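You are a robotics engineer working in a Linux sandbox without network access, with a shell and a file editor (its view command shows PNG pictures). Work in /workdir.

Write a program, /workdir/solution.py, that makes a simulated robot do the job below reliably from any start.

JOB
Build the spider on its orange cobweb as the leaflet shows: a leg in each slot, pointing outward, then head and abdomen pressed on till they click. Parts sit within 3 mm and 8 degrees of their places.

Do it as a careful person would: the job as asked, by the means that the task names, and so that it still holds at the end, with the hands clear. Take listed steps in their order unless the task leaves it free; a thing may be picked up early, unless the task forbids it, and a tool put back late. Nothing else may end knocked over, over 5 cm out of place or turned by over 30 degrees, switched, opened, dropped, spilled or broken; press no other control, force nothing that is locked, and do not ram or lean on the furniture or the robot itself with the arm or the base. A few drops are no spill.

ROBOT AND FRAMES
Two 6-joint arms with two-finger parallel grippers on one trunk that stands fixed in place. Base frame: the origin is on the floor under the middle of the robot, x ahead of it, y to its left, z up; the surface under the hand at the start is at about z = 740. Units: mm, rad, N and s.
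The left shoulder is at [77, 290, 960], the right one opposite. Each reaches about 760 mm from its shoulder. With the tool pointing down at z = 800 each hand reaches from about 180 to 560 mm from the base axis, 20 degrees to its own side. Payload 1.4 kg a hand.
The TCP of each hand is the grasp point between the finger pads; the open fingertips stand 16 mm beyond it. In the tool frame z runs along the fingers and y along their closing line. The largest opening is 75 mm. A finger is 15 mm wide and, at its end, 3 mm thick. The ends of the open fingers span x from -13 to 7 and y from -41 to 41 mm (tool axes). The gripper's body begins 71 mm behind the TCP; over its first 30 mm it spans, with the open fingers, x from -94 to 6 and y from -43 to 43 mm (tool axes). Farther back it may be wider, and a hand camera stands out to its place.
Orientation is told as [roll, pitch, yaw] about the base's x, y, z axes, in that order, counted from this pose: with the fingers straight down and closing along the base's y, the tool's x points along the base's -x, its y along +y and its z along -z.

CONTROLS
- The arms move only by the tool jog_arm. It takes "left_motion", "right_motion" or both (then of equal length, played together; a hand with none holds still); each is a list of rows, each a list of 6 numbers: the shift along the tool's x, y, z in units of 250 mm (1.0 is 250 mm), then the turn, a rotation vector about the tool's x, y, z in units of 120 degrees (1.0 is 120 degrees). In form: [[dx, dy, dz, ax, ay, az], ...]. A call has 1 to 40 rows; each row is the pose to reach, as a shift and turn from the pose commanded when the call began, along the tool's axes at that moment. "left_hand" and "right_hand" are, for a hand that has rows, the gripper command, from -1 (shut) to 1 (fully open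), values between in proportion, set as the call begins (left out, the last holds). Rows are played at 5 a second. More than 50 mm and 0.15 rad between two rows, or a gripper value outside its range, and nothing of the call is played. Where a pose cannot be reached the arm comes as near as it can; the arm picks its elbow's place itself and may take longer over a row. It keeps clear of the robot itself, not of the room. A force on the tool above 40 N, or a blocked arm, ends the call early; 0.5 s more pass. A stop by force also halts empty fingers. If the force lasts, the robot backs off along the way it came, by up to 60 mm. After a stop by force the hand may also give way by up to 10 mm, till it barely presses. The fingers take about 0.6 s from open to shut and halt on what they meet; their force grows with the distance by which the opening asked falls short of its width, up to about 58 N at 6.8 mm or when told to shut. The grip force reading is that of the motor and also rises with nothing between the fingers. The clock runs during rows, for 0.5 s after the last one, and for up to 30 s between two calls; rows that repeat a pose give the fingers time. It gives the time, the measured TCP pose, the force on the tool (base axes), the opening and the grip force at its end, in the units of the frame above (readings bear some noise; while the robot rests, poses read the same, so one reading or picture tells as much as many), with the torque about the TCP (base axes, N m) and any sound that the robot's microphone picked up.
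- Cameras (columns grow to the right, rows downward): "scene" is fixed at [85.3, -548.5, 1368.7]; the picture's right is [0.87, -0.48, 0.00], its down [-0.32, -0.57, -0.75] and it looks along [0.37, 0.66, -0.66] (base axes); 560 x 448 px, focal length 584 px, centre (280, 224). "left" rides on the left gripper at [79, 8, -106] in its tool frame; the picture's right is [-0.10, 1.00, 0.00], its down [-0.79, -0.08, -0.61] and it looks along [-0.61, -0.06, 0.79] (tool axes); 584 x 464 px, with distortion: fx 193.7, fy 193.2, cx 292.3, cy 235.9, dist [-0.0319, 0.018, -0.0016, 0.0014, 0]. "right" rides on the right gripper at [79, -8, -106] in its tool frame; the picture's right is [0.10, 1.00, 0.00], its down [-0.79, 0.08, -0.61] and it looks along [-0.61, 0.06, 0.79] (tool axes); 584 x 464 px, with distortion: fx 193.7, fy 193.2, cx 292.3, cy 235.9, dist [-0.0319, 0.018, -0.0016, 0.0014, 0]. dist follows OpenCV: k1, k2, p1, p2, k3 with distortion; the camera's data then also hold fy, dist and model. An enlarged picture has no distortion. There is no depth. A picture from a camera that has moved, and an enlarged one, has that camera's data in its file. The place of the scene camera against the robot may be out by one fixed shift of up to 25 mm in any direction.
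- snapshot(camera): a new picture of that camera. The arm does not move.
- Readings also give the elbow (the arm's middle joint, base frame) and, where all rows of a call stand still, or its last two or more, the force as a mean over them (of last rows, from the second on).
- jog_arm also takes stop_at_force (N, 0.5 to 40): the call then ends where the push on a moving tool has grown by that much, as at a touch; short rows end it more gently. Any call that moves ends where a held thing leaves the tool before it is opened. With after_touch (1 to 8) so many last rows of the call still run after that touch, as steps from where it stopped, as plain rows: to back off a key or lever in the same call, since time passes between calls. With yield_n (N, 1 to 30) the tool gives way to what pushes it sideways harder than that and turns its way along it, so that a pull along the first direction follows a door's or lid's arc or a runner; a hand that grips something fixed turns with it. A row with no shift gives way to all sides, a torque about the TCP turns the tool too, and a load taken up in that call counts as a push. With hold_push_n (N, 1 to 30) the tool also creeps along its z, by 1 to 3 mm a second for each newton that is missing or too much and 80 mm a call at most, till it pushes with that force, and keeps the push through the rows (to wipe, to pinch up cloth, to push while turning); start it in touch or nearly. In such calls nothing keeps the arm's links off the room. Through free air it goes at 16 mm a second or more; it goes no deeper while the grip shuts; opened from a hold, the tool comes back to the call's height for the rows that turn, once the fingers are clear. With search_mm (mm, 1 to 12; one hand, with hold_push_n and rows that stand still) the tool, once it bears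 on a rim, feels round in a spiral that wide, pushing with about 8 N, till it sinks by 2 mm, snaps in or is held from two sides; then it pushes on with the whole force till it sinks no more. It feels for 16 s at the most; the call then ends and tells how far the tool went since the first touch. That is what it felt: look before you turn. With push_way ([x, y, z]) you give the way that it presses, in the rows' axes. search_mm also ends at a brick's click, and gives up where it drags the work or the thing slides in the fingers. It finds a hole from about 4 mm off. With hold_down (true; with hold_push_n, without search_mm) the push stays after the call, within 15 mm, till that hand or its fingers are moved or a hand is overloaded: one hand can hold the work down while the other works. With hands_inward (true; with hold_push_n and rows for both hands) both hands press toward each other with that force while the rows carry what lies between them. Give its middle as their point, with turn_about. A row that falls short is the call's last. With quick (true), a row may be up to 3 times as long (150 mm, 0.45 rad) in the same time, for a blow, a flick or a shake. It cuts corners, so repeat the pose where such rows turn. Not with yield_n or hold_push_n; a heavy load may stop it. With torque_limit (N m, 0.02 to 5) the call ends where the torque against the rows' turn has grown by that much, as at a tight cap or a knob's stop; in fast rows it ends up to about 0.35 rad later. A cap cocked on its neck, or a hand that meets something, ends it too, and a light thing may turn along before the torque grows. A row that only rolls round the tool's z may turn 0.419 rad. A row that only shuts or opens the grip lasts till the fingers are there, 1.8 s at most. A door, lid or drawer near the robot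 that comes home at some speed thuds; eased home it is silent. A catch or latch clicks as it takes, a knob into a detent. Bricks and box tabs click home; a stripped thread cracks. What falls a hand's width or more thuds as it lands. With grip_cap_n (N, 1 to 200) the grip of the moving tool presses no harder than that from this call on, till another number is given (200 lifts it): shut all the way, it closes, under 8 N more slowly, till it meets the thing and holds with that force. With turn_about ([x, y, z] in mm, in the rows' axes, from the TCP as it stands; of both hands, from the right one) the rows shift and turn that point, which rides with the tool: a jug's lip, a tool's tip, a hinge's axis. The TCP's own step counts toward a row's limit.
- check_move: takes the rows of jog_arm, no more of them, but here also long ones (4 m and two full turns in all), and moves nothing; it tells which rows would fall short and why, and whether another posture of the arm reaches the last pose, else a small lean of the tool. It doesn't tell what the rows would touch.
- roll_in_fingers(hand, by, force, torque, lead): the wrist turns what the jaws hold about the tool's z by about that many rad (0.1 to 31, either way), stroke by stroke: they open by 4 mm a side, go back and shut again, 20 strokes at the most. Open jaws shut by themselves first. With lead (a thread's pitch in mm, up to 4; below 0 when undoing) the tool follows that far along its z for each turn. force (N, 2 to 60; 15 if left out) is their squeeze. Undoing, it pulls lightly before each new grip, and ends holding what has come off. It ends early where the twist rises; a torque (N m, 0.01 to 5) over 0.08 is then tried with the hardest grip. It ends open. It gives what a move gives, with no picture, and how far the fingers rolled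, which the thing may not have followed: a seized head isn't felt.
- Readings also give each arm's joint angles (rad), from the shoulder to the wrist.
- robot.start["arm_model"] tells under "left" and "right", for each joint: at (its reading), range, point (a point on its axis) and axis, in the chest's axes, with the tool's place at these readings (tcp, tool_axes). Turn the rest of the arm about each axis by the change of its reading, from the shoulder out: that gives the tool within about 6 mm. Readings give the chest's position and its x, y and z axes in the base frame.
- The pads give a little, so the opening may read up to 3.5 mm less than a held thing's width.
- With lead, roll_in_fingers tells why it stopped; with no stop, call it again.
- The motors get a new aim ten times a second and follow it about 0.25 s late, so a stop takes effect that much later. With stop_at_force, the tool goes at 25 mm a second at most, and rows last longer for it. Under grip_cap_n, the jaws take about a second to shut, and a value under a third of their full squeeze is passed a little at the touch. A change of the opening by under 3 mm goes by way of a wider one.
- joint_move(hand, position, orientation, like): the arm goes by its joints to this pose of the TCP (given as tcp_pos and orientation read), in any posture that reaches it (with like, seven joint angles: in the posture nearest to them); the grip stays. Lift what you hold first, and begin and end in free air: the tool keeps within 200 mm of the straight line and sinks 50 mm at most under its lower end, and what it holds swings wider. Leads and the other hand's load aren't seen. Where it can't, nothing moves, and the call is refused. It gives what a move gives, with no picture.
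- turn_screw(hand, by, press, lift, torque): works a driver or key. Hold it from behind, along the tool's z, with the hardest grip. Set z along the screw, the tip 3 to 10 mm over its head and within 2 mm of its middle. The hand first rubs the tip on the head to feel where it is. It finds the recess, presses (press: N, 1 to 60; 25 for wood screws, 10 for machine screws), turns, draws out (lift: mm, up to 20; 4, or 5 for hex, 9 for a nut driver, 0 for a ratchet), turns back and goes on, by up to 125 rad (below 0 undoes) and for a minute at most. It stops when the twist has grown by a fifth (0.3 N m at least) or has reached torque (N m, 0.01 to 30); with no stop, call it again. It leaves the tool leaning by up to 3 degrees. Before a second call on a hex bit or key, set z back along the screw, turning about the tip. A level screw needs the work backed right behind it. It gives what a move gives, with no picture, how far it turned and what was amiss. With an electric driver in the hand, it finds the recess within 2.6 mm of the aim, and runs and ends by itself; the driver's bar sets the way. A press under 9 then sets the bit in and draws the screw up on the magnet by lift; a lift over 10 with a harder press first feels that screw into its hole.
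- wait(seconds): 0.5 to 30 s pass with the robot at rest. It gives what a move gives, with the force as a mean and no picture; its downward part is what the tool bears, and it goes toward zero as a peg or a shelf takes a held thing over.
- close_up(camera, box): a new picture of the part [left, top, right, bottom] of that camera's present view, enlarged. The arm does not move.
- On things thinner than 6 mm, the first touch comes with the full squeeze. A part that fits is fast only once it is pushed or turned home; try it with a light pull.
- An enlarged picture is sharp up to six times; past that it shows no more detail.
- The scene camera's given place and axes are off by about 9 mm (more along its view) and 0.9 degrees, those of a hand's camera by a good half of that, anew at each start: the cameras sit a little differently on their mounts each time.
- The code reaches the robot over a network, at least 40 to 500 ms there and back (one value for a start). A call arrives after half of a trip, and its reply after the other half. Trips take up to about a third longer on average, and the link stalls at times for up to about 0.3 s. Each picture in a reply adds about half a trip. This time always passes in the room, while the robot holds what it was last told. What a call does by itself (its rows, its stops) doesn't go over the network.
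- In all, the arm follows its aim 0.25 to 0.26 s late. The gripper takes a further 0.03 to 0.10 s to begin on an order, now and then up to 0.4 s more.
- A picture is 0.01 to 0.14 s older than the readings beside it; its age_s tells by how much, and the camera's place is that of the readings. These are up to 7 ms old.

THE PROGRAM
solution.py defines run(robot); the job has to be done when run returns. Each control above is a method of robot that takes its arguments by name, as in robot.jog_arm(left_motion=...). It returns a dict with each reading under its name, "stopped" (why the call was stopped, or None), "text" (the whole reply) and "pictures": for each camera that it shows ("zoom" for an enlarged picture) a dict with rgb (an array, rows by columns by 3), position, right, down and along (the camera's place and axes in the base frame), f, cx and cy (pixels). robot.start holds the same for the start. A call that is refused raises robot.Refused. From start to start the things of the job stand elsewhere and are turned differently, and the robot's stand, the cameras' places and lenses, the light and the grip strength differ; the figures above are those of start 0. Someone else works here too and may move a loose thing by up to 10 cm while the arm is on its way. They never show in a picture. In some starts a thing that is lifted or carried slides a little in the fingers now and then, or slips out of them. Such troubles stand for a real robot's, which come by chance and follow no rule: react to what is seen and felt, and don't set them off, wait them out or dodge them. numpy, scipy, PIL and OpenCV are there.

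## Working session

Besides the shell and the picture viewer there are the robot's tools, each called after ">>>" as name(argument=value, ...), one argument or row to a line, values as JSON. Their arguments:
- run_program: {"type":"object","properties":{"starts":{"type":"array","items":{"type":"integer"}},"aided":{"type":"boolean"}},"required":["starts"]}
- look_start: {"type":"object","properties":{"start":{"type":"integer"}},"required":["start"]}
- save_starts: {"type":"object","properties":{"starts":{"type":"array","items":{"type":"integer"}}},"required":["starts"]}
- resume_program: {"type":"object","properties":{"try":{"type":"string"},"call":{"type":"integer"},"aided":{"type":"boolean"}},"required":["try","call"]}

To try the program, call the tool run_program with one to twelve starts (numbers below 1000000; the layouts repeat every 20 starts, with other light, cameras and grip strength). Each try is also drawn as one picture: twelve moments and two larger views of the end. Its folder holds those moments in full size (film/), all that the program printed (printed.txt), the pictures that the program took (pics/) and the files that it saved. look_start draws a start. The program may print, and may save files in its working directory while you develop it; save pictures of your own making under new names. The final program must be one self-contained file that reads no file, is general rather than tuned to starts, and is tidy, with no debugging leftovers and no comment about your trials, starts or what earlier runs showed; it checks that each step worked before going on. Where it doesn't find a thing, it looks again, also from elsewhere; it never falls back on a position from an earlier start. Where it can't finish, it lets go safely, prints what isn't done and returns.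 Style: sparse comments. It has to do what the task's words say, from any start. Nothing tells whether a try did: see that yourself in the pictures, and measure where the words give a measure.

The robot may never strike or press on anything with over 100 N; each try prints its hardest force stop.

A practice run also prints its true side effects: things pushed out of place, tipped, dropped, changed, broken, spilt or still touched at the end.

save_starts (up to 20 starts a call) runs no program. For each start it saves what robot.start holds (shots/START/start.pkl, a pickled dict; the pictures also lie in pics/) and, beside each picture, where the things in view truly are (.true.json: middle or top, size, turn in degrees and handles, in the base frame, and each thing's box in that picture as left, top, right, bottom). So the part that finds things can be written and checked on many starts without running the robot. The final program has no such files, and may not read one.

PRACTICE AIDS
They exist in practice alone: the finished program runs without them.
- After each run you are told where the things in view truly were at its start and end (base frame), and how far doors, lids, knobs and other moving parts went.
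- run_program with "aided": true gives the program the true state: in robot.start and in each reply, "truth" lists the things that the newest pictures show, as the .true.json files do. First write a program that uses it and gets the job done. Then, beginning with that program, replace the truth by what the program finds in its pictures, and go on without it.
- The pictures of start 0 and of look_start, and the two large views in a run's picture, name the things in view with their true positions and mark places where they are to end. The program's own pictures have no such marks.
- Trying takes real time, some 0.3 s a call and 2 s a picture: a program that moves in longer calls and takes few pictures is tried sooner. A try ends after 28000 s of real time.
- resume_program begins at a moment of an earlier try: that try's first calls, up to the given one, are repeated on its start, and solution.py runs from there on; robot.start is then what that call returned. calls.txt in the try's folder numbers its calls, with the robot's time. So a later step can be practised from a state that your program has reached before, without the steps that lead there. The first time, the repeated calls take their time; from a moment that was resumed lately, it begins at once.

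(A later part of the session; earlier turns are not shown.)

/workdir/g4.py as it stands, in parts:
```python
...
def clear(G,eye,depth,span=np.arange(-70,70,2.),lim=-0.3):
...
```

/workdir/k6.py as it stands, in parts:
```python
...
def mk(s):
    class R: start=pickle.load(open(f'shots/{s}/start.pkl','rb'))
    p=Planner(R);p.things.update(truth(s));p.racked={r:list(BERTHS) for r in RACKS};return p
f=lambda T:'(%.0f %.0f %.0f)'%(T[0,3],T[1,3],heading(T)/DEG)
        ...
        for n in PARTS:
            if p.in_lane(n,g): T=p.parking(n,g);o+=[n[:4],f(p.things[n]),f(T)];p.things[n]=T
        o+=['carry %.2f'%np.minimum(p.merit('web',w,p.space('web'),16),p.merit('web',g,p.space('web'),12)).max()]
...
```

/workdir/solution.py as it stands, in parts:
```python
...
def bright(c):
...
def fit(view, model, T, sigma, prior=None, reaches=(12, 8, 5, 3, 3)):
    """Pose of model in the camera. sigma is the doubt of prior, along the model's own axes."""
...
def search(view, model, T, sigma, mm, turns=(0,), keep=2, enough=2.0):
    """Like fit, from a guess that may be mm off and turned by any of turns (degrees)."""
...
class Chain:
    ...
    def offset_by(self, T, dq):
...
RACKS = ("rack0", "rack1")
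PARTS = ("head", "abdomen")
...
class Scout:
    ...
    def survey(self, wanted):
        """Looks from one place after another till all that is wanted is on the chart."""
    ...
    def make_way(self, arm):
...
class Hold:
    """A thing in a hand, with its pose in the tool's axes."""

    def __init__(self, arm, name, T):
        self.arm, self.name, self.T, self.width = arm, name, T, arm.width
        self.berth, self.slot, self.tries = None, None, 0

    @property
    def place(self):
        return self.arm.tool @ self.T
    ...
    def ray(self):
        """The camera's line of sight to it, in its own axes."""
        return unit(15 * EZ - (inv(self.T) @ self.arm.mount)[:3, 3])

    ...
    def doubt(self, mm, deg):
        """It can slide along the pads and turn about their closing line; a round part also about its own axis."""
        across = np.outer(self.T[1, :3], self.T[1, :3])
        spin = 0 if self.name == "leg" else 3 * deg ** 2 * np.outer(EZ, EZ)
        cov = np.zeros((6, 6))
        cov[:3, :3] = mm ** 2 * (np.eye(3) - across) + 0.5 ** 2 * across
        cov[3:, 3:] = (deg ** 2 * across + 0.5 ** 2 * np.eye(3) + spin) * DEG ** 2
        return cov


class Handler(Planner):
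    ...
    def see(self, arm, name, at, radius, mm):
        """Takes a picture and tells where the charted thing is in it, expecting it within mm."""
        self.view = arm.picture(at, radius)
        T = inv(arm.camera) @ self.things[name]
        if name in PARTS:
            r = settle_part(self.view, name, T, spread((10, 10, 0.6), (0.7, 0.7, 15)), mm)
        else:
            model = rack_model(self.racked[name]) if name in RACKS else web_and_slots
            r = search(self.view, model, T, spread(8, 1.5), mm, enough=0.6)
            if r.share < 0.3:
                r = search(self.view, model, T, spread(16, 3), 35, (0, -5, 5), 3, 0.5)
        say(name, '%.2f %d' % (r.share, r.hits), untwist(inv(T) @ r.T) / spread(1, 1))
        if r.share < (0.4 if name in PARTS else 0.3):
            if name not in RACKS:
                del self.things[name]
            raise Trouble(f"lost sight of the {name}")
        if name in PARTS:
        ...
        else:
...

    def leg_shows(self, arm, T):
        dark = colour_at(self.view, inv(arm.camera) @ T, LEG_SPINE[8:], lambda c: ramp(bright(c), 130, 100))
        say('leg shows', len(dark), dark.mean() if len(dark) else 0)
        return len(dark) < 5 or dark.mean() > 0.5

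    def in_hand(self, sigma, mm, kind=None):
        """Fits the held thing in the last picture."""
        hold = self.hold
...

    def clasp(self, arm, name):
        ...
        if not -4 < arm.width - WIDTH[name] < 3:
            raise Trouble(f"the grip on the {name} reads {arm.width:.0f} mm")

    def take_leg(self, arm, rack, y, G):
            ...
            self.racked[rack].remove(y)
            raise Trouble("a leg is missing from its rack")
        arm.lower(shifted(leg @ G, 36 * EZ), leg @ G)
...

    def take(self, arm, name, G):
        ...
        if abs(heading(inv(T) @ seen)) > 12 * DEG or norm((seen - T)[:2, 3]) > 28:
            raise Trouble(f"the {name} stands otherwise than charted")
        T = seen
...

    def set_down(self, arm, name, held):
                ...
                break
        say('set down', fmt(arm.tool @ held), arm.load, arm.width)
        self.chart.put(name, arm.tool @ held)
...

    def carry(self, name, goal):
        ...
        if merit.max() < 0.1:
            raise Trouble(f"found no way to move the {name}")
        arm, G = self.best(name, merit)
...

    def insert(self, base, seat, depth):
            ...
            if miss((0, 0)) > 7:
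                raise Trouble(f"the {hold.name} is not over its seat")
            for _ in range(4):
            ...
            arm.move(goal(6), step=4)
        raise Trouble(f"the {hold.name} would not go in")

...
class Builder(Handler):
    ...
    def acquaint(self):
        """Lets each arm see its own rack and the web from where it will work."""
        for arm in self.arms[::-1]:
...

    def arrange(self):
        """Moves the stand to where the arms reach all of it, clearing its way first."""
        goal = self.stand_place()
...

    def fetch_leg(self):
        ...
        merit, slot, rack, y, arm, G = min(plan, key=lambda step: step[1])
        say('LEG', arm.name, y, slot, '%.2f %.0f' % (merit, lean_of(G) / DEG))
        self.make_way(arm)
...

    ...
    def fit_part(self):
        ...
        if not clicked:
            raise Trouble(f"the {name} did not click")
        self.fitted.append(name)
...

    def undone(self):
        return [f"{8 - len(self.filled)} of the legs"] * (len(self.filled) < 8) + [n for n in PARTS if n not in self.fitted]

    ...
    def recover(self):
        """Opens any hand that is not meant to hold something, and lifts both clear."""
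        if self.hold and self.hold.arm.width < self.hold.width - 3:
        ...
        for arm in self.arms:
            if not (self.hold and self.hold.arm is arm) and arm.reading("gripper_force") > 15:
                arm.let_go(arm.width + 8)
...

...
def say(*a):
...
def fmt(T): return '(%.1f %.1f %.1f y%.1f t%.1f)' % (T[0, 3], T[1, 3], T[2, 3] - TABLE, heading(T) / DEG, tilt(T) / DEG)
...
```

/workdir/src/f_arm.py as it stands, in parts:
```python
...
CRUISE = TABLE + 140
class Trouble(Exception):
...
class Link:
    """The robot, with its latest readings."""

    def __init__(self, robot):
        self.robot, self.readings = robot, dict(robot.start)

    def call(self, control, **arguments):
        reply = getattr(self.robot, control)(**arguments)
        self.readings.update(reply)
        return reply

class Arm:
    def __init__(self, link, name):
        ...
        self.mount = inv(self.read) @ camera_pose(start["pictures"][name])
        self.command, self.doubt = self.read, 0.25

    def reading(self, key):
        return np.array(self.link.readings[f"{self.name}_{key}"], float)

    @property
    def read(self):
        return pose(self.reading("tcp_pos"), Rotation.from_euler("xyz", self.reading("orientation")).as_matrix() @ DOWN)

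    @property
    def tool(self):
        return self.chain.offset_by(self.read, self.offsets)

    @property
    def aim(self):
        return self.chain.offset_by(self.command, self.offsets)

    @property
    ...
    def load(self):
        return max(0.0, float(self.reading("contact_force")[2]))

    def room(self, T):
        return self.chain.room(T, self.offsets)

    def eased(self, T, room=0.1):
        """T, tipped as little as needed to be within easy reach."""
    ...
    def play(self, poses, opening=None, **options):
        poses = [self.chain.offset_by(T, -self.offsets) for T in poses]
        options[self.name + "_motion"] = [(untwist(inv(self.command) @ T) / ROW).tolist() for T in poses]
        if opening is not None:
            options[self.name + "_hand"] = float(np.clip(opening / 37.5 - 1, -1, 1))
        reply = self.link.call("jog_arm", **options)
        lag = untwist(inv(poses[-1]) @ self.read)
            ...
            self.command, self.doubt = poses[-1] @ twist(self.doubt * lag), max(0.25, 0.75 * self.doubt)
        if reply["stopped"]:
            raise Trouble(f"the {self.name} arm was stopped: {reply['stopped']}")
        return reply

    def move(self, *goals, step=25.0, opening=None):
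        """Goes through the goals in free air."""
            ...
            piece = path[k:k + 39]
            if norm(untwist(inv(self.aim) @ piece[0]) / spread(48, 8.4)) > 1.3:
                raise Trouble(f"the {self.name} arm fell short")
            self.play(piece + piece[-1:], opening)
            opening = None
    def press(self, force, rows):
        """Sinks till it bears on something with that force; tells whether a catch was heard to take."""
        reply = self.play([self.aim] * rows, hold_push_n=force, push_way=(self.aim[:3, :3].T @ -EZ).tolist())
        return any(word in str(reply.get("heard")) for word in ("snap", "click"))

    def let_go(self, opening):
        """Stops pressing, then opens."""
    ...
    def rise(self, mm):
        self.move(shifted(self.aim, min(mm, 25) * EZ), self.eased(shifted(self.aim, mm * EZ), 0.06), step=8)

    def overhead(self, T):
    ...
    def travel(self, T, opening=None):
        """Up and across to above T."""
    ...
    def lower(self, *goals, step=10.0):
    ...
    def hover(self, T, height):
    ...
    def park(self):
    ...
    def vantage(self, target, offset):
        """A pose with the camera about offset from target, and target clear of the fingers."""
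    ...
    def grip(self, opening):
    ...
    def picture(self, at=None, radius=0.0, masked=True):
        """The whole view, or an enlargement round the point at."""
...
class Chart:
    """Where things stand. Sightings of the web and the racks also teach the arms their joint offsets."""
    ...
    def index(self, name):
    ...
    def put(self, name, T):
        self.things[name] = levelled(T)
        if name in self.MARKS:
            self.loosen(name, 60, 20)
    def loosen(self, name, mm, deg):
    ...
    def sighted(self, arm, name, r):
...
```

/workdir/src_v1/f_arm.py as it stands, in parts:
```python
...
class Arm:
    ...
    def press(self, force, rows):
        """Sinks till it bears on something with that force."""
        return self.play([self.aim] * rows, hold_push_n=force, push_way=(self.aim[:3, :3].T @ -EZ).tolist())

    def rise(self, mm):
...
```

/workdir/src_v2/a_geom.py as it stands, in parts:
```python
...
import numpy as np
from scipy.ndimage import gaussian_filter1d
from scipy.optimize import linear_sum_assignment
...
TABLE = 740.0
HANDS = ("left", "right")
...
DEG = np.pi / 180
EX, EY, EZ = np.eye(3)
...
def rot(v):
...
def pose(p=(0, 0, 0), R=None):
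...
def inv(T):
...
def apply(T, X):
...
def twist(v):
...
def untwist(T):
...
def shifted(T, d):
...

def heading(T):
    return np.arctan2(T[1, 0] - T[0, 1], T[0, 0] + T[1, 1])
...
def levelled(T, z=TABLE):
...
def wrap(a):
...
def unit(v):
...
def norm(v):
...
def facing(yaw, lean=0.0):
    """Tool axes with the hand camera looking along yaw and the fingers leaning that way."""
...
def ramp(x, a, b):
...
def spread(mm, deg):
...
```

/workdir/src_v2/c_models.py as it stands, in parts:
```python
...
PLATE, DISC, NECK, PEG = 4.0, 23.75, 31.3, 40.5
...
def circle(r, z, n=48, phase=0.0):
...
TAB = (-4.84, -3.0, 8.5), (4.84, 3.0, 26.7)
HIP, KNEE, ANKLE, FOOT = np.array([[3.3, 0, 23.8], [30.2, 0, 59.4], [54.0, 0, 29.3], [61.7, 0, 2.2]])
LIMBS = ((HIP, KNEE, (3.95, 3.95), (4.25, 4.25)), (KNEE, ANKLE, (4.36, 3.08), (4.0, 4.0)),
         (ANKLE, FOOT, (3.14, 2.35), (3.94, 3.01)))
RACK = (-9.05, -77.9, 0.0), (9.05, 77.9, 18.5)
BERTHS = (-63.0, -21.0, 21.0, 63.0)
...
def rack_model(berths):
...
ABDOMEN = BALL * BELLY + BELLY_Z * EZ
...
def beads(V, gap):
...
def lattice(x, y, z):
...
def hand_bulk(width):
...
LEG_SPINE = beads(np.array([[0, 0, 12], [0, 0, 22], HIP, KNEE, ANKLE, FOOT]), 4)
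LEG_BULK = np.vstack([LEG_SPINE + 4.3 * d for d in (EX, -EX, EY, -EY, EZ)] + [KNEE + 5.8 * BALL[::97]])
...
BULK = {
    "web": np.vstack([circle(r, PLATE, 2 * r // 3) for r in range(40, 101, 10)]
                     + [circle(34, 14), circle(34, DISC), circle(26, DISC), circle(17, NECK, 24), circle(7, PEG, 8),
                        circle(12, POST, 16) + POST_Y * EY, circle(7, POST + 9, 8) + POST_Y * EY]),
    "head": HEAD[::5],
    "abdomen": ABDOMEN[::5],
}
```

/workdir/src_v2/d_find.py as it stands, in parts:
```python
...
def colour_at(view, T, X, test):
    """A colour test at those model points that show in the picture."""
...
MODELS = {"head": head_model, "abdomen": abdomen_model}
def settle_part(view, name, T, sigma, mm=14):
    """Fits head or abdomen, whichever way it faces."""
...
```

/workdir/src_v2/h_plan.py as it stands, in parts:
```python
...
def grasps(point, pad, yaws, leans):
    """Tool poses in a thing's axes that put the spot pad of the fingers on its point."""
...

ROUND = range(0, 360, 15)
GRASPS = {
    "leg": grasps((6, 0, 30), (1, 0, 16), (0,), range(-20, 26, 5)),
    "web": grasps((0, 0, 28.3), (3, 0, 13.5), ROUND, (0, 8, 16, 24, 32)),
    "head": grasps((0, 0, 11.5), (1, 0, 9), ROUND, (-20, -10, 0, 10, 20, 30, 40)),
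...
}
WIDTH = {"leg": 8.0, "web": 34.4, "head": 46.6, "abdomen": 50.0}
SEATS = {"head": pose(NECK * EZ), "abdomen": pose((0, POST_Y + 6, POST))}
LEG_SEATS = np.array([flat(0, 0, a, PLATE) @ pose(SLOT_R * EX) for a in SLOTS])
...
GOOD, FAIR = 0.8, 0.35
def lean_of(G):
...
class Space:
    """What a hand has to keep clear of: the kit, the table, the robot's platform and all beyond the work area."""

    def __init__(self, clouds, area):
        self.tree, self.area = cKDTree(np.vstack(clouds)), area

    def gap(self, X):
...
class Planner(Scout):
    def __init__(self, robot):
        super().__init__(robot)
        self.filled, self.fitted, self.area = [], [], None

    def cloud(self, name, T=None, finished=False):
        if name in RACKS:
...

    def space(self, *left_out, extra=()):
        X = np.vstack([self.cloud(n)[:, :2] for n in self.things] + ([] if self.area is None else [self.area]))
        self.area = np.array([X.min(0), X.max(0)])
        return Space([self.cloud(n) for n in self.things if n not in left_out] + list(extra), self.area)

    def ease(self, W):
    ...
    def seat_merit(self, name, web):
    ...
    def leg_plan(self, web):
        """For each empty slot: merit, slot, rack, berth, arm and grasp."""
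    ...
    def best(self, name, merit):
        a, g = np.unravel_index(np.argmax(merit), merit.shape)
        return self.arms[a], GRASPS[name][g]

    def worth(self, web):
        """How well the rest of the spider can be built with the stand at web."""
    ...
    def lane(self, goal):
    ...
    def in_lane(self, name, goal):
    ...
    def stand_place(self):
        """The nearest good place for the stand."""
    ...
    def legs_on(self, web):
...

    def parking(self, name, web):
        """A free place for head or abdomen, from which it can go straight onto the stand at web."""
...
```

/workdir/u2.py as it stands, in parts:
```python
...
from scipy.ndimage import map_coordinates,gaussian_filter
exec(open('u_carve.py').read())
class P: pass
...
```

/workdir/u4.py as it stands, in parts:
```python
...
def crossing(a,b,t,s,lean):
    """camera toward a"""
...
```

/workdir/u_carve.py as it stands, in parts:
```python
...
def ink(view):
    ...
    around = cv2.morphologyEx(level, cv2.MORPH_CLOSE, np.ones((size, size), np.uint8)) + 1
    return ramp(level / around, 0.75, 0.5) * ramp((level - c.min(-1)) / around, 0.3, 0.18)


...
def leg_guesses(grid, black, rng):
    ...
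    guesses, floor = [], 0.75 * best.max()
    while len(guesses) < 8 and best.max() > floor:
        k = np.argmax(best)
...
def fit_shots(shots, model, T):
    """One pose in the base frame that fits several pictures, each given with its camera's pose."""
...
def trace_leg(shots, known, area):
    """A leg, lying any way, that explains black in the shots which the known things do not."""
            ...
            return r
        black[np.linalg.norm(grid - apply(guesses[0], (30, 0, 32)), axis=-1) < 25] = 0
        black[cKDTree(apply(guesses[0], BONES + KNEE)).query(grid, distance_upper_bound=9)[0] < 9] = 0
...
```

```bash
cd /workdir; python3 - <<'E'
def sub(f,a,b,n=1):
    s=open(f).read();assert s.count(a)>=1,(f,a);open(f,'w').write(s.replace(a,b) if n==0 else s.replace(a,b,n))
sub('src/a_geom.py','from scipy.ndimage import gaussian_filter1d','from scipy.ndimage import gaussian_filter, gaussian_filter1d, map_coordinates')
sub('src/a_geom.py','''def heading(T):''','''def backed(T, mm):
    return T @ pose(-mm * EZ)


def heading(T):''')
sub('src/c_models.py','''RACK = (-9.05''','''LEG_MIDDLE = np.array([30.0, 0, 32])
RACK = (-9.05''')
sub('src/c_models.py','''    "abdomen": ABDOMEN[::5],
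''','''    "abdomen": ABDOMEN[::5],
    "stray": LEG_BULK,
''')
c=open('u_carve.py').read().replace('(30, 0, 32)','LEG_MIDDLE').replace('            return r\n','            return r.T\n').replace('len(guesses) < 8','len(guesses) < 12')
open('src/d_find.py','a').write('\n\n# ---------------------------------------------------------------- finding a fallen leg in several pictures\n\n'+c)

f='src/f_arm.py'
sub(f,'''    """The robot, with its latest readings."""

    def __init__(self, robot):
        self.robot, self.readings = robot, dict(robot.start)

    def call(self, control, **arguments):
        reply = getattr(self.robot, control)(**arguments)
        self.readings.update(reply)
''','''    """The robot, with its latest readings and a count of the clicks heard."""

    def __init__(self, robot):
        self.robot, self.readings, self.clicks = robot, dict(robot.start), 0

    def call(self, control, **arguments):
        try:
            reply = getattr(self.robot, control)(**arguments)
        except self.robot.Refused as refusal:
            raise Trouble(f"{control} was refused: {refusal}") from refusal
        self.readings.update(reply)
        self.clicks += any(word in str(reply.get("heard")) for word in ("snap", "click"))
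''')
sub(f,'''        self.command, self.doubt = self.read, 0.25
''','''        self.command, self.doubt = self.read, 0.25
        self.clasped, self.shunned = None, []
''')
sub(f,'''    def room(self, T):
        return self.chain.room(T, self.offsets)
''','''    @property
    def emptied(self):
        return self.clasped is not None and self.width < self.clasped - 3

    def room(self, T):
        room = self.chain.room(T, self.offsets)
        for S in self.shunned:
            near = np.linalg.norm(T[..., :2, 3] - S[:2, 3], axis=-1) < 25
            alike = (T[..., :3, :3] * S[:3, :3]).sum((-1, -2)) > 2.96
            room = np.where(near & alike, np.minimum(room, 0.04), room)
        return room
''')
sub(f,'''        poses = [self.chain.offset_by(T, -self.offsets) for T in poses]
''','''        goal, poses = poses[-1], [self.chain.offset_by(T, -self.offsets) for T in poses]
''')
sub(f,'''            options[self.name + "_hand"] = float(np.clip(opening / 37.5 - 1, -1, 1))
''','''            options[self.name + "_hand"], self.clasped = float(np.clip(opening / 37.5 - 1, -1, 1)), None
''')
sub(f,'''        if reply["stopped"]:
            raise Trouble(f"the {self.name} arm was stopped: {reply['stopped']}")
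        return reply
''','''        if self.emptied:
            raise Trouble(f"the {self.name} hand lost what it held")
        if reply["stopped"] or ("push_way" not in options and norm(lag / spread(16, 6)) > 1):
            self.shunned.append(goal)
            raise Trouble(f"the {self.name} arm fell short: {reply['stopped'] or 'out of reach'}")
''')
sub(f,'''            if norm(untwist(inv(self.aim) @ piece[0]) / spread(48, 8.4)) > 1.3:
                raise Trouble(f"the {self.name} arm fell short")
''','')
sub(f,'''        """Sinks till it bears on something with that force; tells whether a catch was heard to take."""
        reply = self.play([self.aim] * rows, hold_push_n=force, push_way=(self.aim[:3, :3].T @ -EZ).tolist())
        return any(word in str(reply.get("heard")) for word in ("snap", "click"))
''','''        """Sinks till it bears on something with that force."""
        self.play([self.aim] * rows, hold_push_n=force, push_way=(self.aim[:3, :3].T @ -EZ).tolist())
''')
sub(f,'self.eased(shifted(self.aim, mm * EZ), 0.06)','self.eased(shifted(self.aim, mm * EZ), 0.08)')

f='src/h_plan.py'
sub(f,'''ROUND = range(0, 360, 15)
GRASPS = {
    "leg": grasps((6, 0, 30), (1, 0, 16), (0,), range(-20, 26, 5)),
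''','''def crossing(a, b, t, side, leans):
    """Tool poses that take a lying leg across its limb from a to b, with the camera toward a."""
    u, z = unit(b - a), -side * EY
    return [pose(a + t * (b - a), np.c_[-u, np.cross(u, z), z] @ rot(-EY * lean * DEG)) @ pose((-1, 0, -12.5))
            for lean in leans]


ROUND = range(0, 360, 15)
# A stray leg is taken by the hip if it stands, by the shin to be handed over if it lies, or else any way.
BY_HIP = [grasps(point, (1, 0, 16), (0,), range(-20, 26, 5)) for point in ((6, 0, 30), (13, 0, 39))]
BY_SHIN = [crossing(ANKLE, FOOT, 0.3, side, (-20, -10, 0, 10)) for side in (1, -1)]
ANY_WAY = ([crossing(*ends, t, side, (-25, 0, 25)) for a, b, *_ in LIMBS for ends in ((a, b), (b, a))
            for t in (0.35, 0.65) for side in (1, -1)]
           + [grasps(point, (1, 0, 11), (0, 180), range(0, 360, 20)) for a, b, *_ in LIMBS for point in (a, (a + b) / 2)])
STRAY_WAYS = np.repeat(["hip", "left", "right", "any"],
                       [sum(map(len, group)) for group in (BY_HIP, BY_SHIN[:1], BY_SHIN[1:], ANY_WAY)])
PASSABLE = np.array([STRAY_WAYS == hand for hand in HANDS])
GRASPS = {
    "leg": BY_HIP[0],
    "stray": np.vstack(BY_HIP + BY_SHIN + ANY_WAY),
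''')
sub(f,'WIDTH = {"leg": 8.0,','WIDTH = {"leg": 8.0, "stray": 7.5,')
sub(f,'''    def __init__(self, clouds, area):
        self.tree, self.area = cKDTree(np.vstack(clouds)), area
''','''    def __init__(self, X, area):
        self.tree, self.area = cKDTree(X), area
''')
sub(f,'''        self.filled, self.fitted, self.area = [], [], None
''','''        self.filled, self.fitted, self.area = [], [], None
        self.setbacks, self.rng = 0, np.random.default_rng(0)
''')
sub(f,'''    def space(self, *left_out, extra=()):
        X = np.vstack([self.cloud(n)[:, :2] for n in self.things] + ([] if self.area is None else [self.area]))
        self.area = np.array([X.min(0), X.max(0)])
        return Space([self.cloud(n) for n in self.things if n not in left_out] + list(extra), self.area)
''','''    def extent(self):
        X = np.vstack([self.cloud(n)[:, :2] for n in self.things] + ([] if self.area is None else [self.area]))
        return np.array([X.min(0), X.max(0)])

    def space(self, *left_out, extra=(), above=0.0):
        X = np.vstack([self.cloud(n) for n in self.things if n not in left_out] + list(extra))
        return Space(X[X[:, 2] >= TABLE + above], self.extent())
''')
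sub(f,'''        a, g = np.unravel_index(np.argmax(merit), merit.shape)
''','''        """The best arm and grasp; after setbacks, one of the better ones."""
        whim = self.rng.uniform(0, 0.04 * min(self.setbacks, 5), merit.shape) * (merit > FAIR)
        a, g = np.unravel_index(np.argmax(merit + whim), merit.shape)
''')
s=open(f).read();a=s.index('    def parking(')
s=s[:a]+'''    def parking(self, name, here, take, wanted, web):
        """A free place for a thing that rests as at here, to be reached by the grasps take and left by those wanted."""
        now, later = self.space(name), self.space(name, "web", extra=[self.cloud("web", web, name in PARTS)])
        middle = apply(here, BULK[name]).mean(0) * [1, 1, 0] + TABLE * EZ
        (x0, y0), (x1, y1) = self.area + [[25], [-25]]
        spots = lattice(np.arange(x0, x1, 15), np.arange(y0, y1, 15), (TABLE,))
        free = np.minimum(now.tree.query(spots + 10 * EZ)[0], cKDTree(self.lane(web)).query(spots)[0] - 100)
        costs = np.linalg.norm(spots - middle, axis=1) / 2500 + 0.3 * ramp(free, 75, 45)
        best, score = None, 0.0
        for k in [k for k in np.argsort(costs) if free[k] > 45][:250]:
            for turn in np.arange(0, 360, 20) * DEG:
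                T, cost = pose(spots[k], rot(EZ * turn)) @ shifted(here, -middle), costs[k] + abs(wrap(turn)) / 60
                if GOOD - cost < score:
                    continue
                ease = self.ease(T @ GRASPS[name])
                if min(np.minimum(take, ease).max(), np.minimum(wanted, ease).max()) - cost > score:
                    value = min(self.merit(name, T, now, 12, take).max(), self.merit(name, T, later, 16, wanted).max(), GOOD)
                    if value - cost > score:
                        best, score = T, value - cost
        if best is None:
            raise Trouble(f"found no free place for the {name}")
        return best

    def aside(self, name, web):
        """A free place for head or abdomen, from which it can go straight onto the stand at web."""
        here = self.things[name]
        return self.parking(name, here, self.merit(name, here, self.space(name), 16), self.seat_merit(name, web), web)

    def homes(self):
        """Every empty slot and berth: what it belongs to, its key there and its seat."""
        return ([("web", s, LEG_SEATS[s]) for s in range(8) if s not in self.filled]
                + [(rack, y, pose(y * EY)) for rack in RACKS for y in BERTHS if y not in self.racked[rack]])

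    def legs_in(self, base):
        return self.filled if base == "web" else self.racked[base]

    def way_out(self, W, space):
        """A shift along the table after which the stray leg, held at W, lifts without catching."""
        X = np.vstack([apply(self.things["stray"], LEG_SPINE), apply(W, hand_bulk(8))])

        def room(d):
            track = beads(np.array([0 * d, d, d + 70 * EZ]), 4)[3:]
            return min(space.tree.query(X + track[:, None])[0].min(), 3.5) - norm(d) / 100

        return max(np.vstack([0 * EZ] + [circle(r, 2, 12) for r in (20, 40, 60)]), key=room)
'''
open(f,'w').write(s)
E
cat > src/i_build.py <<'E'


# ---------------------------------------------------------------- handling

SLOT_DEPTH = DISC - PLATE - TAB[0][2]
BERTH_DEPTH = RACK[1][2] - TAB[0][2]
PEG_DEPTH = PEG - NECK
NUDGES = ((0, 0), (0, 0), (-1, 0), (1, 0), (0, 0), (0, 1), (0, -1), (-2, 0), (2, 0))
ALONG_PADS = np.array([1, 0, 1, 0, 1, 0])


class Hold:
    """A thing in a hand, with its pose in the tool's axes."""

    def __init__(self, arm, name, T):
        self.arm, self.name, self.T = arm, name, T
        self.slot, self.passable, self.tries = None, False, 0

    @property
    def place(self):
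        return self.arm.tool @ self.T

    @property
    def ray(self):
        """The camera's line of sight to it, in its own axes."""
        return unit(15 * EZ - (inv(self.T) @ self.arm.mount)[:3, 3])

    def sideways(self, mm):
        cov = np.diag(spread(0.1, 0.1) ** 2)
        cov[:3, :3] += mm ** 2 * (np.eye(3) - np.outer(self.ray, self.ray))
        return cov

    def doubt(self, mm, deg):
        """It can slide along the pads and turn about their closing line; a round part also about its own axis."""
        across = np.outer(self.T[1, :3], self.T[1, :3])
        cov = np.zeros((6, 6))
        cov[:3, :3] = mm ** 2 * (np.eye(3) - across) + 0.5 ** 2 * across
        cov[3:, 3:] = (deg ** 2 * (across + 3 * np.outer(EZ, EZ)) + 0.5 ** 2 * np.eye(3)) * DEG ** 2
        return cov


def between_pads(arm, T, G):
    """Pose in the hand of a leg seen at T, once the pads have squared it up to the grasp G."""
    return inv(twist(untwist(inv(T @ G) @ arm.tool) * ALONG_PADS)) @ inv(G)


class Handler(Planner):
    def __init__(self, robot):
        super().__init__(robot)
        self.hold, self.view = None, None

    def see(self, arm, name, at, radius, mm):
        """Takes a picture and tells where the charted thing is in it, expecting it within mm."""
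        self.view = arm.picture(at, radius)
        T = inv(arm.camera) @ self.things[name]
        if name in PARTS:
            r = settle_part(self.view, name, T, spread((10, 10, 0.6), (0.7, 0.7, 15)), mm)
        elif name == "stray":
            r = search(self.view, leg_model, T, spread(3, 2), mm)
        else:
            model = rack_model(self.racked[name]) if name in RACKS else web_and_slots
            r = search(self.view, model, T, spread(8, 1.5), mm, enough=0.6)
            if r.share < 0.3:
                r = search(self.view, model, T, spread(16, 3), 35, (0, -5, 5), 3, 0.5)
        say(name, '%.2f %d' % (r.share, r.hits), untwist(inv(T) @ r.T) / spread(1, 1))
        # The web's pattern repeats, so one that has been shifted is looked for anew.
        moved = name == "web" and norm((inv(T) @ r.T)[:2, 3]) > max(mm, 15)
        if moved or r.share < (0.4 if name in PARTS else 0.3):
            if name not in RACKS:
                del self.things[name]
            raise Trouble(f"the {name} is not where it was")
        if name in Chart.MARKS:
            self.chart.sighted(arm, name, r)
        else:
            self.chart.put(name, arm.camera @ r.T)
        return arm.camera @ r.T

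    def leg_shows(self, arm, T):
        dark = colour_at(self.view, inv(arm.camera) @ T, LEG_SPINE[8:], lambda c: ramp(bright(c), 130, 100))
        say('leg shows', len(dark), dark.mean() if len(dark) else 0)
        return len(dark) < 5 or dark.mean() > 0.5

    def in_hand(self, model, sigma, mm):
        """Fits the held thing in the last picture."""
        arm = self.hold.arm
        T = inv(arm.mount) @ self.hold.T
        r = search(self.view, model, T, sigma, mm)
        if self.hold.name in PARTS:
            r = fit(self.view, lambda eye: model(eye, "any"), r.T, sigma, reaches=(5, 4, 3, 3))
        say('in hand', '%.2f %d' % (r.share, r.hits), untwist(inv(T) @ r.T) / spread(1, 1), arm.width)
        r.T = arm.mount @ r.T
        return r

    def clasp(self, arm, name):
        arm.grip(0)
        if not -4 < arm.width - WIDTH[name] < 3:
            raise Trouble(f"the grip on the {name} reads {arm.width:.0f} mm")
        arm.clasped = arm.width

    def take_leg(self, arm, rack, y, G):
        berth = pose(y * EY)
        leg = self.things[rack] @ berth
        arm.travel(leg @ G, 26)
        arm.hover(leg @ G, 50)
        leg = self.see(arm, rack, apply(leg, (8, -y / 3, 22)), 85, 14) @ berth
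        if not self.leg_shows(arm, leg):
            self.racked[rack].remove(y)
            raise Trouble("a leg is missing from its rack")
        arm.lower(shifted(leg @ G, 36 * EZ), leg @ G)
        self.clasp(arm, "leg")
        leg = self.see(arm, rack, apply(leg, (8, 0, 22)), 60, 4) @ berth
        self.racked[rack].remove(y)
        self.hold = Hold(arm, "leg", between_pads(arm, leg, G))
        say('held', untwist(G @ self.hold.T) / spread(1, 1), arm.width)
        arm.rise(26)

    def take(self, arm, name, G):
        T = self.things[name]
        radius = 100 if name == "web" else 50
        arm.travel(T @ G, WIDTH[name] + 16)
        arm.hover(T @ G, 65 if name == "web" else 50)
        seen = self.see(arm, name, apply(T, 15 * EZ), radius, 20)
        if abs(heading(inv(T) @ seen)) > 12 * DEG or norm((seen - T)[:2, 3]) > 28:
            raise Trouble(f"the {name} stands otherwise than charted")
        T = seen
        arm.lower(shifted(T @ G, 36 * EZ), T @ G)
        self.clasp(arm, name)
        if name == "web":
            T = self.see(arm, name, apply(T, 15 * EZ), radius, 5)
            return inv(arm.tool) @ T
        self.hold = Hold(arm, name, inv(arm.tool) @ self.things.pop(name))
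        self.hold.T[1, 3] = 0
        arm.rise(50)
        self.view = arm.picture(apply(self.hold.place, 15 * EZ), 45)
        self.hold.T = self.in_hand(MODELS[name], self.hold.doubt(3, 2), 5).T
        say('held', untwist(G @ self.hold.T) / spread(1, 1), arm.width)
        return self.hold.T

    def set_down(self, arm, name, held, goal, opening):
        if name == "web":
            arm.move(shifted(arm.aim, 7 * EZ), shifted(goal @ inv(held), 7 * EZ), step=10)
        else:
            arm.travel(goal @ inv(held))
            arm.lower(arm.eased(shifted(goal @ inv(held), 36 * EZ), 0.04), shifted(goal @ inv(held), 9 * EZ))
        for _ in range(3):
            arm.press(4, 8)
            if arm.load > 3.5:
                break
        say('set down', fmt(arm.tool @ held), arm.load, arm.width)
        self.chart.put(name, arm.tool @ held)
        self.leave(arm, opening)

    def leave(self, arm, opening):
        arm.let_go(opening)
        self.hold = None
        arm.rise(48)

    def carry(self, name, goal):
        space = self.space(name, extra=[self.legs_on(self.things["web"])])
        merit = self.merit(name, goal, space, 12, self.merit(name, self.things[name], space, 16))
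        if merit.max() < 0.1:
            raise Trouble(f"found no way to move the {name}")
        arm, G = self.best(name, merit)
        say('CARRY', name, arm.name, fmt(self.things[name]), fmt(goal), '%.0f' % (lean_of(G) / DEG))
        self.make_way(arm)
        held = self.take(arm, name, G)
        self.things.pop(name, None)
        self.set_down(arm, name, held, goal, WIDTH[name] + 12)
        self.see(arm, name, apply(self.things[name], 15 * EZ), 100 if name == "web" else 50, 8)

    def put_aside(self):
        """Sets the held thing down on a free place, from which it can be taken afresh."""
        hold, web = self.hold, self.things["web"]
        name, here, opening = hold.name if hold.name in PARTS else "stray", hold.place, WIDTH[hold.name] + 12
        edgewise = name == "stray" and abs(hold.T[1, 1]) > 0.7
        if name in PARTS:
            here, wanted = levelled(here), self.seat_merit(name, web)
        else:
            # A leg held by its flat sides is let go leaning, so that it keels over.
            R = facing(0) @ rot(EX * 25 * DEG) @ hold.T[:3, :3] if edgewise else rot(EX * np.pi / 2 * -np.sign(hold.T[2, 1]))
            here = pose((*here[:2, 3], TABLE - (LEG_BULK @ R[2]).min()), R)
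            wanted, opening = (1.0, 60) if edgewise else (1.0 * PASSABLE, opening)
        take = np.zeros((2, len(GRASPS[name])))
        take[self.arms.index(hold.arm), np.argmin([norm(untwist(hold.T @ G) / spread(10, 10)) for G in GRASPS[name]])] = 1
        goal = self.parking(name, here, take, wanted, web)
        say('ASIDE', name, fmt(goal), edgewise)
        self.set_down(hold.arm, name, hold.T, goal, opening)
        if edgewise:
            del self.things[name]

    def insert(self, base, seat, depth):
        """Brings the held thing down over its seat on base till it has entered."""
        def goal(gap, nudge=(0, 0)):
            return shifted(T @ seat @ pose((*nudge, 0)), (depth + gap) * EZ) @ inv(hold.T)

        def miss(nudge):
            return norm(apply(inv(T @ seat) @ hold.place, TAB[0][2] * EZ * leg)[:2] - nudge)

        def height():
            return (inv(T @ seat) @ hold.place)[2, 3]

        hold, T, clicks = self.hold, self.things[base], self.link.clicks
        arm, leg = hold.arm, hold.name == "leg"
        arm.travel(goal(0))
        T = self.see(arm, base, apply(T @ seat, (0, 0, 20)), 110, 20)
        if leg:
            r = self.in_hand(tab_model, hold.sideways(1.0), 2.5)
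            if r.share < 0.6:
                r = self.in_hand(tab_model, hold.sideways(5.0), 9)
            if r.share > 0.6:
                hold.T = r.T
        else:
            self.in_hand(MODELS[hold.name], hold.doubt(1, 1), 2.5)
        arm.lower(arm.eased(goal(50)), arm.eased(goal(28)))
        T = self.see(arm, base, apply(hold.place, (0, 0, 8 if leg else -10)), 65 if leg else 80, 8)
        arm.lower(goal(6), step=6)
        for nudge in NUDGES:
            T = self.see(arm, base, apply(hold.place, (0, 0, 8 if leg else 0)), 50 if leg else 70, 4)
            if miss((0, 0)) > 7:
                raise Trouble(f"the {hold.name} is not over its seat")
            for _ in range(4):
                arm.move(goal(3, nudge), step=4)
                if miss(nudge) < 0.9:
                    break
            say('aimed', nudge, untwist(inv(T @ seat) @ hold.place) / spread(1, 1))
            arm.press(4, 11 if leg else 8)
            say('DOWN', untwist(inv(T @ seat) @ hold.place) / spread(1, 1), arm.reading("contact_force"), self.link.clicks > clicks)
            if base == "web":
                self.chart.loosen(base, 3, 2)
            if (2 < height() < depth - 2) if leg else self.link.clicks == clicks and height() < depth + 2:
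                arm.press(8 if leg else 12, 6)
                say('MORE', height(), arm.load)
            if self.link.clicks > clicks or height() < (4 if leg else depth - 5):
                return
            if leg and abs(height() - depth + 0.8) > 1.5:
                # Resting on the rim tells how far along the line of sight it really is.
                hold.T = hold.T @ pose(hold.ray * np.clip((depth - 0.8 - height()) / hold.ray[2], -2, 6))
                say('along', height())
            arm.move(goal(6), step=4)
        raise Trouble(f"the {hold.name} would not go in")


# ---------------------------------------------------------------- getting back a fallen leg

# Where the left camera goes, counted from what it looks at; the right one mirrors it.
VANTAGES = ((-40, 190, 280), (-40, 40, 320), (-180, 110, 270))


class Retriever(Handler):
    def tour(self, vantages, back=0.0):
        """Pictures from several sides with their cameras' poses: of the stand, or of the table that far short of it."""
        shots = []
        for arm in self.arms:
            self.make_way(arm)
            for offset in vantages:
                web = self.things["web"][:3, 3]
                target = np.maximum(web - back * EX, (270, -np.inf, TABLE))
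                arm.move(arm.overhead(arm.aim), arm.vantage(target, np.multiply(offset, (1, arm.side, 1))), step=35, opening=75)
                camera = arm.camera
                if not back:
                    seen = self.see(arm, "web", web + 15 * EZ, 125, 20)
                    camera = self.things["web"] @ inv(seen) @ arm.camera
                    shots.append((self.view, camera, self.things["web"]))
                shots.append((arm.picture(), camera, self.things["web"]))
        return [(view, self.things["web"] @ inv(web) @ camera) for view, camera, web in shots]

    def hunt_leg(self):
        shots = []
        for vantages, back in ((VANTAGES, 0), (VANTAGES[:2], 150)):
            shots += self.tour(vantages, back)
            known = [self.cloud(n) for n in self.things if n != "web"] + [self.legs_on(self.things["web"])]
            T = trace_leg(shots, np.vstack(known), self.area)
            if T is not None:
                break
        else:
            return False
        say('FOUND', fmt(T @ pose(LEG_MIDDLE)))
        for base, key, seat in self.homes():
            if at_home(self.things[base] @ seat, T):
                self.legs_in(base).append(key)
                return True
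        self.things["stray"] = T
        return True

    def take_stray(self):
        T, space = self.things["stray"], self.space("stray", above=PLATE + 1)
        merit = self.merit("stray", T, space, 12, 1.0 * (lean_of(T @ GRASPS["stray"]) < 36 * DEG))
        if merit.max() < 0.05:
            del self.things["stray"]
            raise Trouble("found no way to take the fallen leg")
        arm, G = self.best("stray", merit + (merit > 0.25) * ((STRAY_WAYS == "hip") + 0.6 * PASSABLE))
        way = STRAY_WAYS[np.argmin(np.abs(GRASPS["stray"] - G).sum((1, 2)))]
        out = self.way_out(T @ G, space)
        say('STRAY', arm.name, way, '%.2f' % merit.max(), lean_of(T @ G) / DEG, out)
        self.make_way(arm)
        arm.travel(backed(T @ G, 50), 20)
        arm.lower(arm.eased(backed(T @ G, 50), 0.04))
        T = self.see(arm, "stray", apply(T, LEG_MIDDLE), 60, 10)
        del self.things["stray"]
        arm.lower(backed(T @ G, 36), backed(T @ G, -1.5))
        say('reached', untwist(inv(T @ G) @ arm.tool) / spread(1, 1), arm.load)
        self.clasp(arm, "stray")
        self.hold = Hold(arm, "leg" if way == "hip" else "stray", between_pads(arm, T, G))
        self.hold.passable = way == arm.name
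        arm.move(shifted(arm.aim, out), step=6)
        arm.rise(40)

    def hand_over(self):
        """The other hand takes the leg by its hip."""
        hold, giver = self.hold, self.hold.arm
        taker, side = self.arms[giver is self.arms[0]], giver.side
        seats = np.array([self.things[base] @ seat for base, _, seat in self.homes()])
        slots = np.array([base == "web" for base, _, _ in self.homes()])
        merit = self.ease(seats[:, None] @ GRASPS["leg"])[self.arms.index(taker)] * (0.3 + 0.7 * slots[:, None])
        G = GRASPS["leg"][np.argmax(merit.max(0))]
        R = rot(EZ * -10 * side * DEG) @ rot(EY * -15 * DEG) @ rot(EX * 50 * side * DEG)
        giver.move(giver.overhead(giver.aim), pose((400, 30 * side, 905), R) @ pose(-LEG_MIDDLE) @ inv(hold.T))
        self.view = giver.picture(apply(hold.place, LEG_MIDDLE), 55)
        r = self.in_hand(leg_model, spread(3, 4), 8)
        if r.share > 0.4:
            hold.T = r.T
        leg, shots = hold.place, []
        for across in (-40, 25, 0):
            taker.move(leg @ G @ pose((0, across * side, -60)), opening=40)
            shots.append((taker.picture(apply(leg, LEG_MIDDLE), 65), taker.camera))
        view, camera = shots[0]
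        r = fit_shots(shots, leg_model, camera @ search(view, leg_model, inv(camera) @ leg, spread(6, 3), 18, keep=3).T)
        say('taker sees', '%.2f' % r.share, untwist(inv(leg) @ r.T) / spread(1, 1))
        if r.share < 0.35:
            raise Trouble(f"the {taker.name} hand cannot make out the leg")
        taker.move(backed(r.T @ G, 36), r.T @ G, step=8)
        self.clasp(taker, "leg")
        self.hold = Hold(taker, "leg", between_pads(taker, r.T, G))
        say('held', untwist(G @ self.hold.T) / spread(1, 1), taker.width)
        giver.grip(25)
        giver.move(backed(giver.aim, 50), step=10)
        giver.picture(apply(self.hold.place, LEG_MIDDLE), 70)
        giver.park()


def at_home(seat, T):
    return np.linalg.norm(apply(inv(seat) @ T, LEG_SPINE) - LEG_SPINE, axis=1).max() < 3.5


# ---------------------------------------------------------------- the job

class Builder(Retriever):
    def __init__(self, robot):
        super().__init__(robot)
        self.arranged, self.inspected, self.vain_hunts = False, False, 0

    def acquaint(self):
        """Lets each arm see its own rack and the web from where it will work."""
        for arm in self.arms[::-1]:
            self.make_way(arm)
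            rack = max(RACKS, key=lambda n: self.things[n][1, 3] * arm.side)
            for name, W in ((rack, self.things[rack] @ pose((10, 0, 115), facing(0))),
                            ("web", pose(self.things["web"][:3, 3] + [-15, 0, 125], facing(-arm.side * 70 * DEG)))):
                arm.move(arm.overhead(arm.aim), arm.eased(W))
                self.see(arm, name, self.things[name][:3, 3] + 15 * EZ, 105, 30)
        self.area = self.extent()
        say(*[n + fmt(T) for n, T in self.things.items()])

    def arrange(self):
        """Moves the stand to where the arms reach all of it, clearing its way first."""
        goal = self.stand_place()
        if goal is not self.things["web"]:
            for name in PARTS:
                if self.in_lane(name, goal):
                    self.carry(name, self.aside(name, goal))
            self.carry("web", goal)
        self.arranged = True

    def fetch_leg(self):
        merit, slot, rack, y, arm, G = min(self.leg_plan(self.things["web"]), key=lambda step: step[1])
        say('LEG', arm.name, y, slot, '%.2f %.0f' % (merit, lean_of(G) / DEG))
        self.make_way(arm)
        self.take_leg(arm, rack, y, G)
        self.hold.slot = slot

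    def fit_leg(self):
        """Into its slot; failing that into another slot, a berth of a rack, or onto the table."""
        hold, arm, homes = self.hold, self.hold.arm, self.homes()
        ease = self.ease(np.array([self.things[base] @ seat @ inv(hold.T) for base, _, seat in homes]))[self.arms.index(arm)]
        rank = [e + (base == "web") * (hold.tries < 3) * (1 + (key == hold.slot)) * (e > 0.15)
                for e, (base, key, _) in zip(ease, homes)]
        if ease.max() < 0.1:
            return self.put_aside()
        base, key, seat = homes[int(np.argmax(rank))]
        say('INTO', base, key)
        self.insert(base, seat, SLOT_DEPTH if base == "web" else BERTH_DEPTH)
        arm.let_go(14)
        self.hold = None
        self.legs_in(base).append(key)
        arm.rise(48)
        leg = self.see(arm, base, apply(self.things[base] @ seat, (15, 0, 30)), 70, 5) @ seat
        if not self.leg_shows(arm, leg):
            self.legs_in(base).remove(key)
            raise Trouble("the leg did not stay where it was put")

    def inspect(self):
        """Looks the legs over before the head shuts them in."""
        shots = self.tour(VANTAGES[:1])[::2]
        self.inspected = True
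        for slot in range(8):
            seat = self.things["web"] @ LEG_SEATS[slot]
            r = fit_shots(shots, leg_model, seat)
            say('inspect', slot, '%.2f' % r.share, untwist(inv(seat) @ r.T) / spread(1, 1))
            if r.share < 0.35 or not at_home(seat, r.T):
                self.filled.remove(slot)

    def fetch_part(self, name):
        web = self.things["web"]
        merit = self.merit(name, self.things[name], self.space(name), 16, self.seat_merit(name, web))
        if merit.max() < FAIR:
            return self.carry(name, self.aside(name, web))
        arm, G = self.best(name, merit)
        say('PART', name, arm.name, '%.2f %.0f' % (merit.max(), lean_of(G) / DEG))
        self.make_way(arm)
        self.take(arm, name, G)

    def fit_part(self):
        name, arm, clicks = self.hold.name, self.hold.arm, self.link.clicks
        self.insert("web", SEATS[name], PEG_DEPTH)
        for force in (18, 24, 30, 30, 0, 20, 30, 30, 0, 30, 30):
            if self.link.clicks > clicks:
                break
            if force:
                arm.press(force, 6)
            else:
                # Opening lets it right itself on the peg.
                arm.let_go(WIDTH[name] + 6)
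                self.clasp(arm, name)
            say('PRESS', force, untwist(inv(self.things["web"] @ SEATS[name]) @ self.hold.place) / spread(1, 1), arm.reading("contact_force"), self.link.clicks > clicks)
        arm.let_go(WIDTH[name] + 6)
        self.hold = None
        if self.link.clicks > clicks:
            self.fitted.append(name)
        arm.rise(48)
        if name not in self.fitted:
            raise Trouble(f"the {name} did not click")
        T = self.see(arm, "web", apply(self.things["web"] @ SEATS[name], (0, 0, 0)), 80, 5) @ SEATS[name]
        T = inv(arm.camera) @ T
        r = search(self.view, MODELS[name], T, spread(3, 4), 5)
        say('CHECK', '%.2f' % r.share, untwist(inv(T) @ r.T) / spread(1, 1))

    def undone(self):
        return [f"{8 - len(self.filled)} of the legs"] * (len(self.filled) < 8) + [n for n in PARTS if n not in self.fitted]

    def place_held(self):
        hold = self.hold
        hold.tries += 1
        self.make_way(hold.arm)
        if hold.tries > (3 if hold.name == "leg" else 2) or (hold.name == "stray" and not hold.passable):
            return self.put_aside()
        {"leg": self.fit_leg, "stray": self.hand_over}.get(hold.name, self.fit_part)()

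    def step(self):
        loose = [n for n in PARTS if n not in self.fitted]
        self.survey(["web", *RACKS] + [n for n in loose if not (self.hold and self.hold.name == n)])
        if self.area is None:
            return self.acquaint()
        if self.hold:
            return self.place_held()
        if "stray" in self.things:
            return self.take_stray()
        racked = sum(map(len, self.racked.values()))
        if racked + len(self.filled) < 8 and not (racked and self.vain_hunts):
            if not self.hunt_leg():
                self.vain_hunts += 1
                raise Trouble("could not find a leg that is missing")
        elif not self.arranged or self.worth(self.things["web"]) < 0.2:
            self.arrange()
        elif racked:
            self.fetch_leg()
        elif not self.inspected:
            self.inspect()
        else:
            self.fetch_part(loose[0])

    def recover(self):
        """Opens any hand that is not meant to hold something, and lifts both clear."""
        if self.hold and (self.hold.arm.emptied or self.hold.arm.clasped is None):
            say('DROPPED', self.hold.name)
            self.hold = None
        for arm in self.arms:
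            if not (self.hold and self.hold.arm is arm):
                arm.clasped = None
                if arm.reading("gripper_force") > 15:
                    arm.let_go(arm.width + 8)
            if arm.tool[2, 3] < CRUISE - 10:
                arm.move(arm.overhead(arm.aim), step=10)

    def attempt(self, action):
        try:
            action()
            return True
        except Trouble as trouble:
            print("Setback:", trouble)
            say('TROUBLE', trouble)
            self.setbacks += 1
            if action != self.recover and not self.attempt(self.recover):
                self.attempt(self.recover)
            return False

    def build(self):
        for _ in range(100):
            if not self.undone() or self.setbacks > 14 or self.vain_hunts > 2:
                break
            self.attempt(self.step)
        for _ in range(3):
            if self.hold and "web" in self.things:
                self.attempt(self.put_aside)
        for arm in self.arms:
            self.attempt(arm.park)
E
python3 - <<'E'
f='/workdir/src/f_arm.py';s=open(f).read()
s=s.replace("        self.things[name] = levelled(T)\n","        self.things[name] = T if name == \"stray\" else levelled(T)\n");open(f,'w').write(s)
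E
cat > src/x4.py <<'E'
@guarded
def run(robot):
    j = Builder(robot)
    j.build()
    print(j.undone())
E
cat > src/x8.py <<'E'
def inject(j, rng, wanted):
    """lets go of the held thing at a random moment of its way; wanted: numbers of the holds"""
    play, seen = Arm.play, {}
    def f(arm, poses, opening=None, **o):
        h = j.hold
        if h and h.arm is arm and opening is None and not o and arm.clasped and h.name != "stray" and (h.slot is not None or h.name in PARTS or not seen):
            if id(h) not in seen: seen[id(h)] = [h, int(rng.integers(6, 45)) if (h.name, sum(v[0].name == h.name for v in seen.values())) in wanted else 10 ** 6]
            left = seen[id(h)][1]
            seen[id(h)][1] -= len(poses)
            if 0 <= left < len(poses) or (left < 100 and poses[-1][2, 3] < 822 and poses[-1][2, 3] < arm.aim[2, 3] - 5):
                left = min(left, len(poses) - 1); seen[id(h)][1] = 10 ** 6
                if left: play(arm, poses[:left])
                w = arm.clasped
                say('LET FALL', h.name, fmt(h.place)); print('let fall', h.name)
                play(arm, [arm.aim] * 4, w + 18); play(arm, [arm.aim] * 4, 0)
                arm.clasped = w
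                raise Trouble("injected")
        return play(arm, poses, opening, **o)
    Arm.play = f

@guarded
def run(robot):
    j = Builder(robot)
    rng = np.random.default_rng(int(robot.start["left_tcp_pos"][0] * 10) + SEED)
    inject(j, rng, WANTED(rng))
    j.build()
    print(j.undone())
SEED = 0
WANTED = lambda rng: [("leg", int(k)) for k in rng.choice(8, 2, replace=False)]
E
./build.sh x8; python3 -m pyflakes solution.py 2>&1 | head; sed -i 's/^    p=Planner(R);p.things.update(truth(s));p.racked={r:list(BERTHS) for r in RACKS};return p/    p=Planner(R);p.things.update(truth(s));p.racked={r:list(BERTHS) for r in RACKS};p.area=p.extent();return p/; s/p.parking(n,g)/p.aside(n,g)/g' k6.py; time python3 k6.py | cut -c1-220
```

```text
2022 solution.py
python3.13: No module named pyflakes
0 (388 -3 -93) 0.95 h0.74 a0.00 regrasp (223 -85 91) (262 -111 171) 0.95 1.9s
1 (449 -23 -85) 0.87 h0.00 regrasp (603 5 117) (294 -111 137) 0.80 a0.56 0.9s
2 (380 -22 -92) 0.95 h0.00 regrasp (217 -222 11) (249 -220 71) 0.45 a-0.00 regrasp (552 -10 122) (549 -85 -178) 0.97 6.7s
3 (519 -20 89) -0.00 -> (479 -10 89) 0.80 carry 0.92 h0.90 a0.84 1.3s
4 (519 -22 -86) 0.00 -> (449 -12 -86) 0.90 head (373 24 -95) (349 144 -95) abdo (352 -88 -47) (349 -156 -47) carry 0.92 h0.95 a0.90 7.8s
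5 (423 80 87) 0.02 -> (363 100 42) 0.84 carry 1.00 h0.80 a0.92 4.8s
6 (502 -20 -87) 0.00 -> (452 -10 -87) 0.90 head (336 -21 -61) (338 -156 -61) carry 1.00 h0.95 a0.63 3.0s
7 (525 -34 91) -0.00 -> (455 -4 91) 0.84 carry 0.92 h0.95 a0.74 4.9s
8 (550 30 1) -0.00 -> (420 40 1) 0.80 abdo (378 30 116) (346 208 116) carry 0.87 h0.18 regrasp (329 -214 174) (331 -212 114) 0.95 a0.84 17.2s
9 (490 -26 -86) 0.00 -> (460 -6 -101) 0.84 carry 1.00 h0.95 a0.90 0.9s
10 (527 -19 13) -0.00 -> (447 -9 73) 0.83 head (350 -29 -42) (347 135 -42) carry 0.87 h0.80 a0.92 14.1s
11 (490 49 -92) 0.00 -> (440 29 -77) 0.81 carry 1.00 h0.18 regrasp (332 225 127) (338 209 87) 0.95 a0.83 2.2s
12 (370 23 -91) 0.92 h0.95 a0.95 0.0s
13 (481 -24 -97) 0.07 -> (451 -4 -97) 0.90 carry 1.00 h0.82 a0.90 0.9s
14 (501 50 -89) -0.00 -> (431 20 -89) 0.92 carry 1.00 h0.95 a0.48 3.0s
15 (476 -7 -87) 0.45 -> (456 -7 -87) 0.90 carry 1.00 h0.43 a0.56 0.2s
16 (526 36 10) -0.00 -> (456 16 70) 0.71 carry 0.92 h0.21 regrasp (342 85 58) (313 119 58) 0.95 a0.98 13.1s
17 (388 0 -90) 0.95 h0.06 regrasp (232 93 -40) (249 143 -100) 0.73 a0.00 regrasp (525 -197 156) (519 -97 -164) 0.95 1.8s
18 (444 23 -101) 0.87 h0.80 a0.00 regrasp (276 -4 -135) (259 -1 -175) 0.90 0.2s
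19 (453 34 -93) 0.45 -> (443 24 -78) 0.88 carry 1.00 h0.84 a0.31 regrasp (319 -181 -54) (321 -183 -134) 0.90 0.7s
real	1m28.376s
user	1m26.144s
sys	0m0.415s
```

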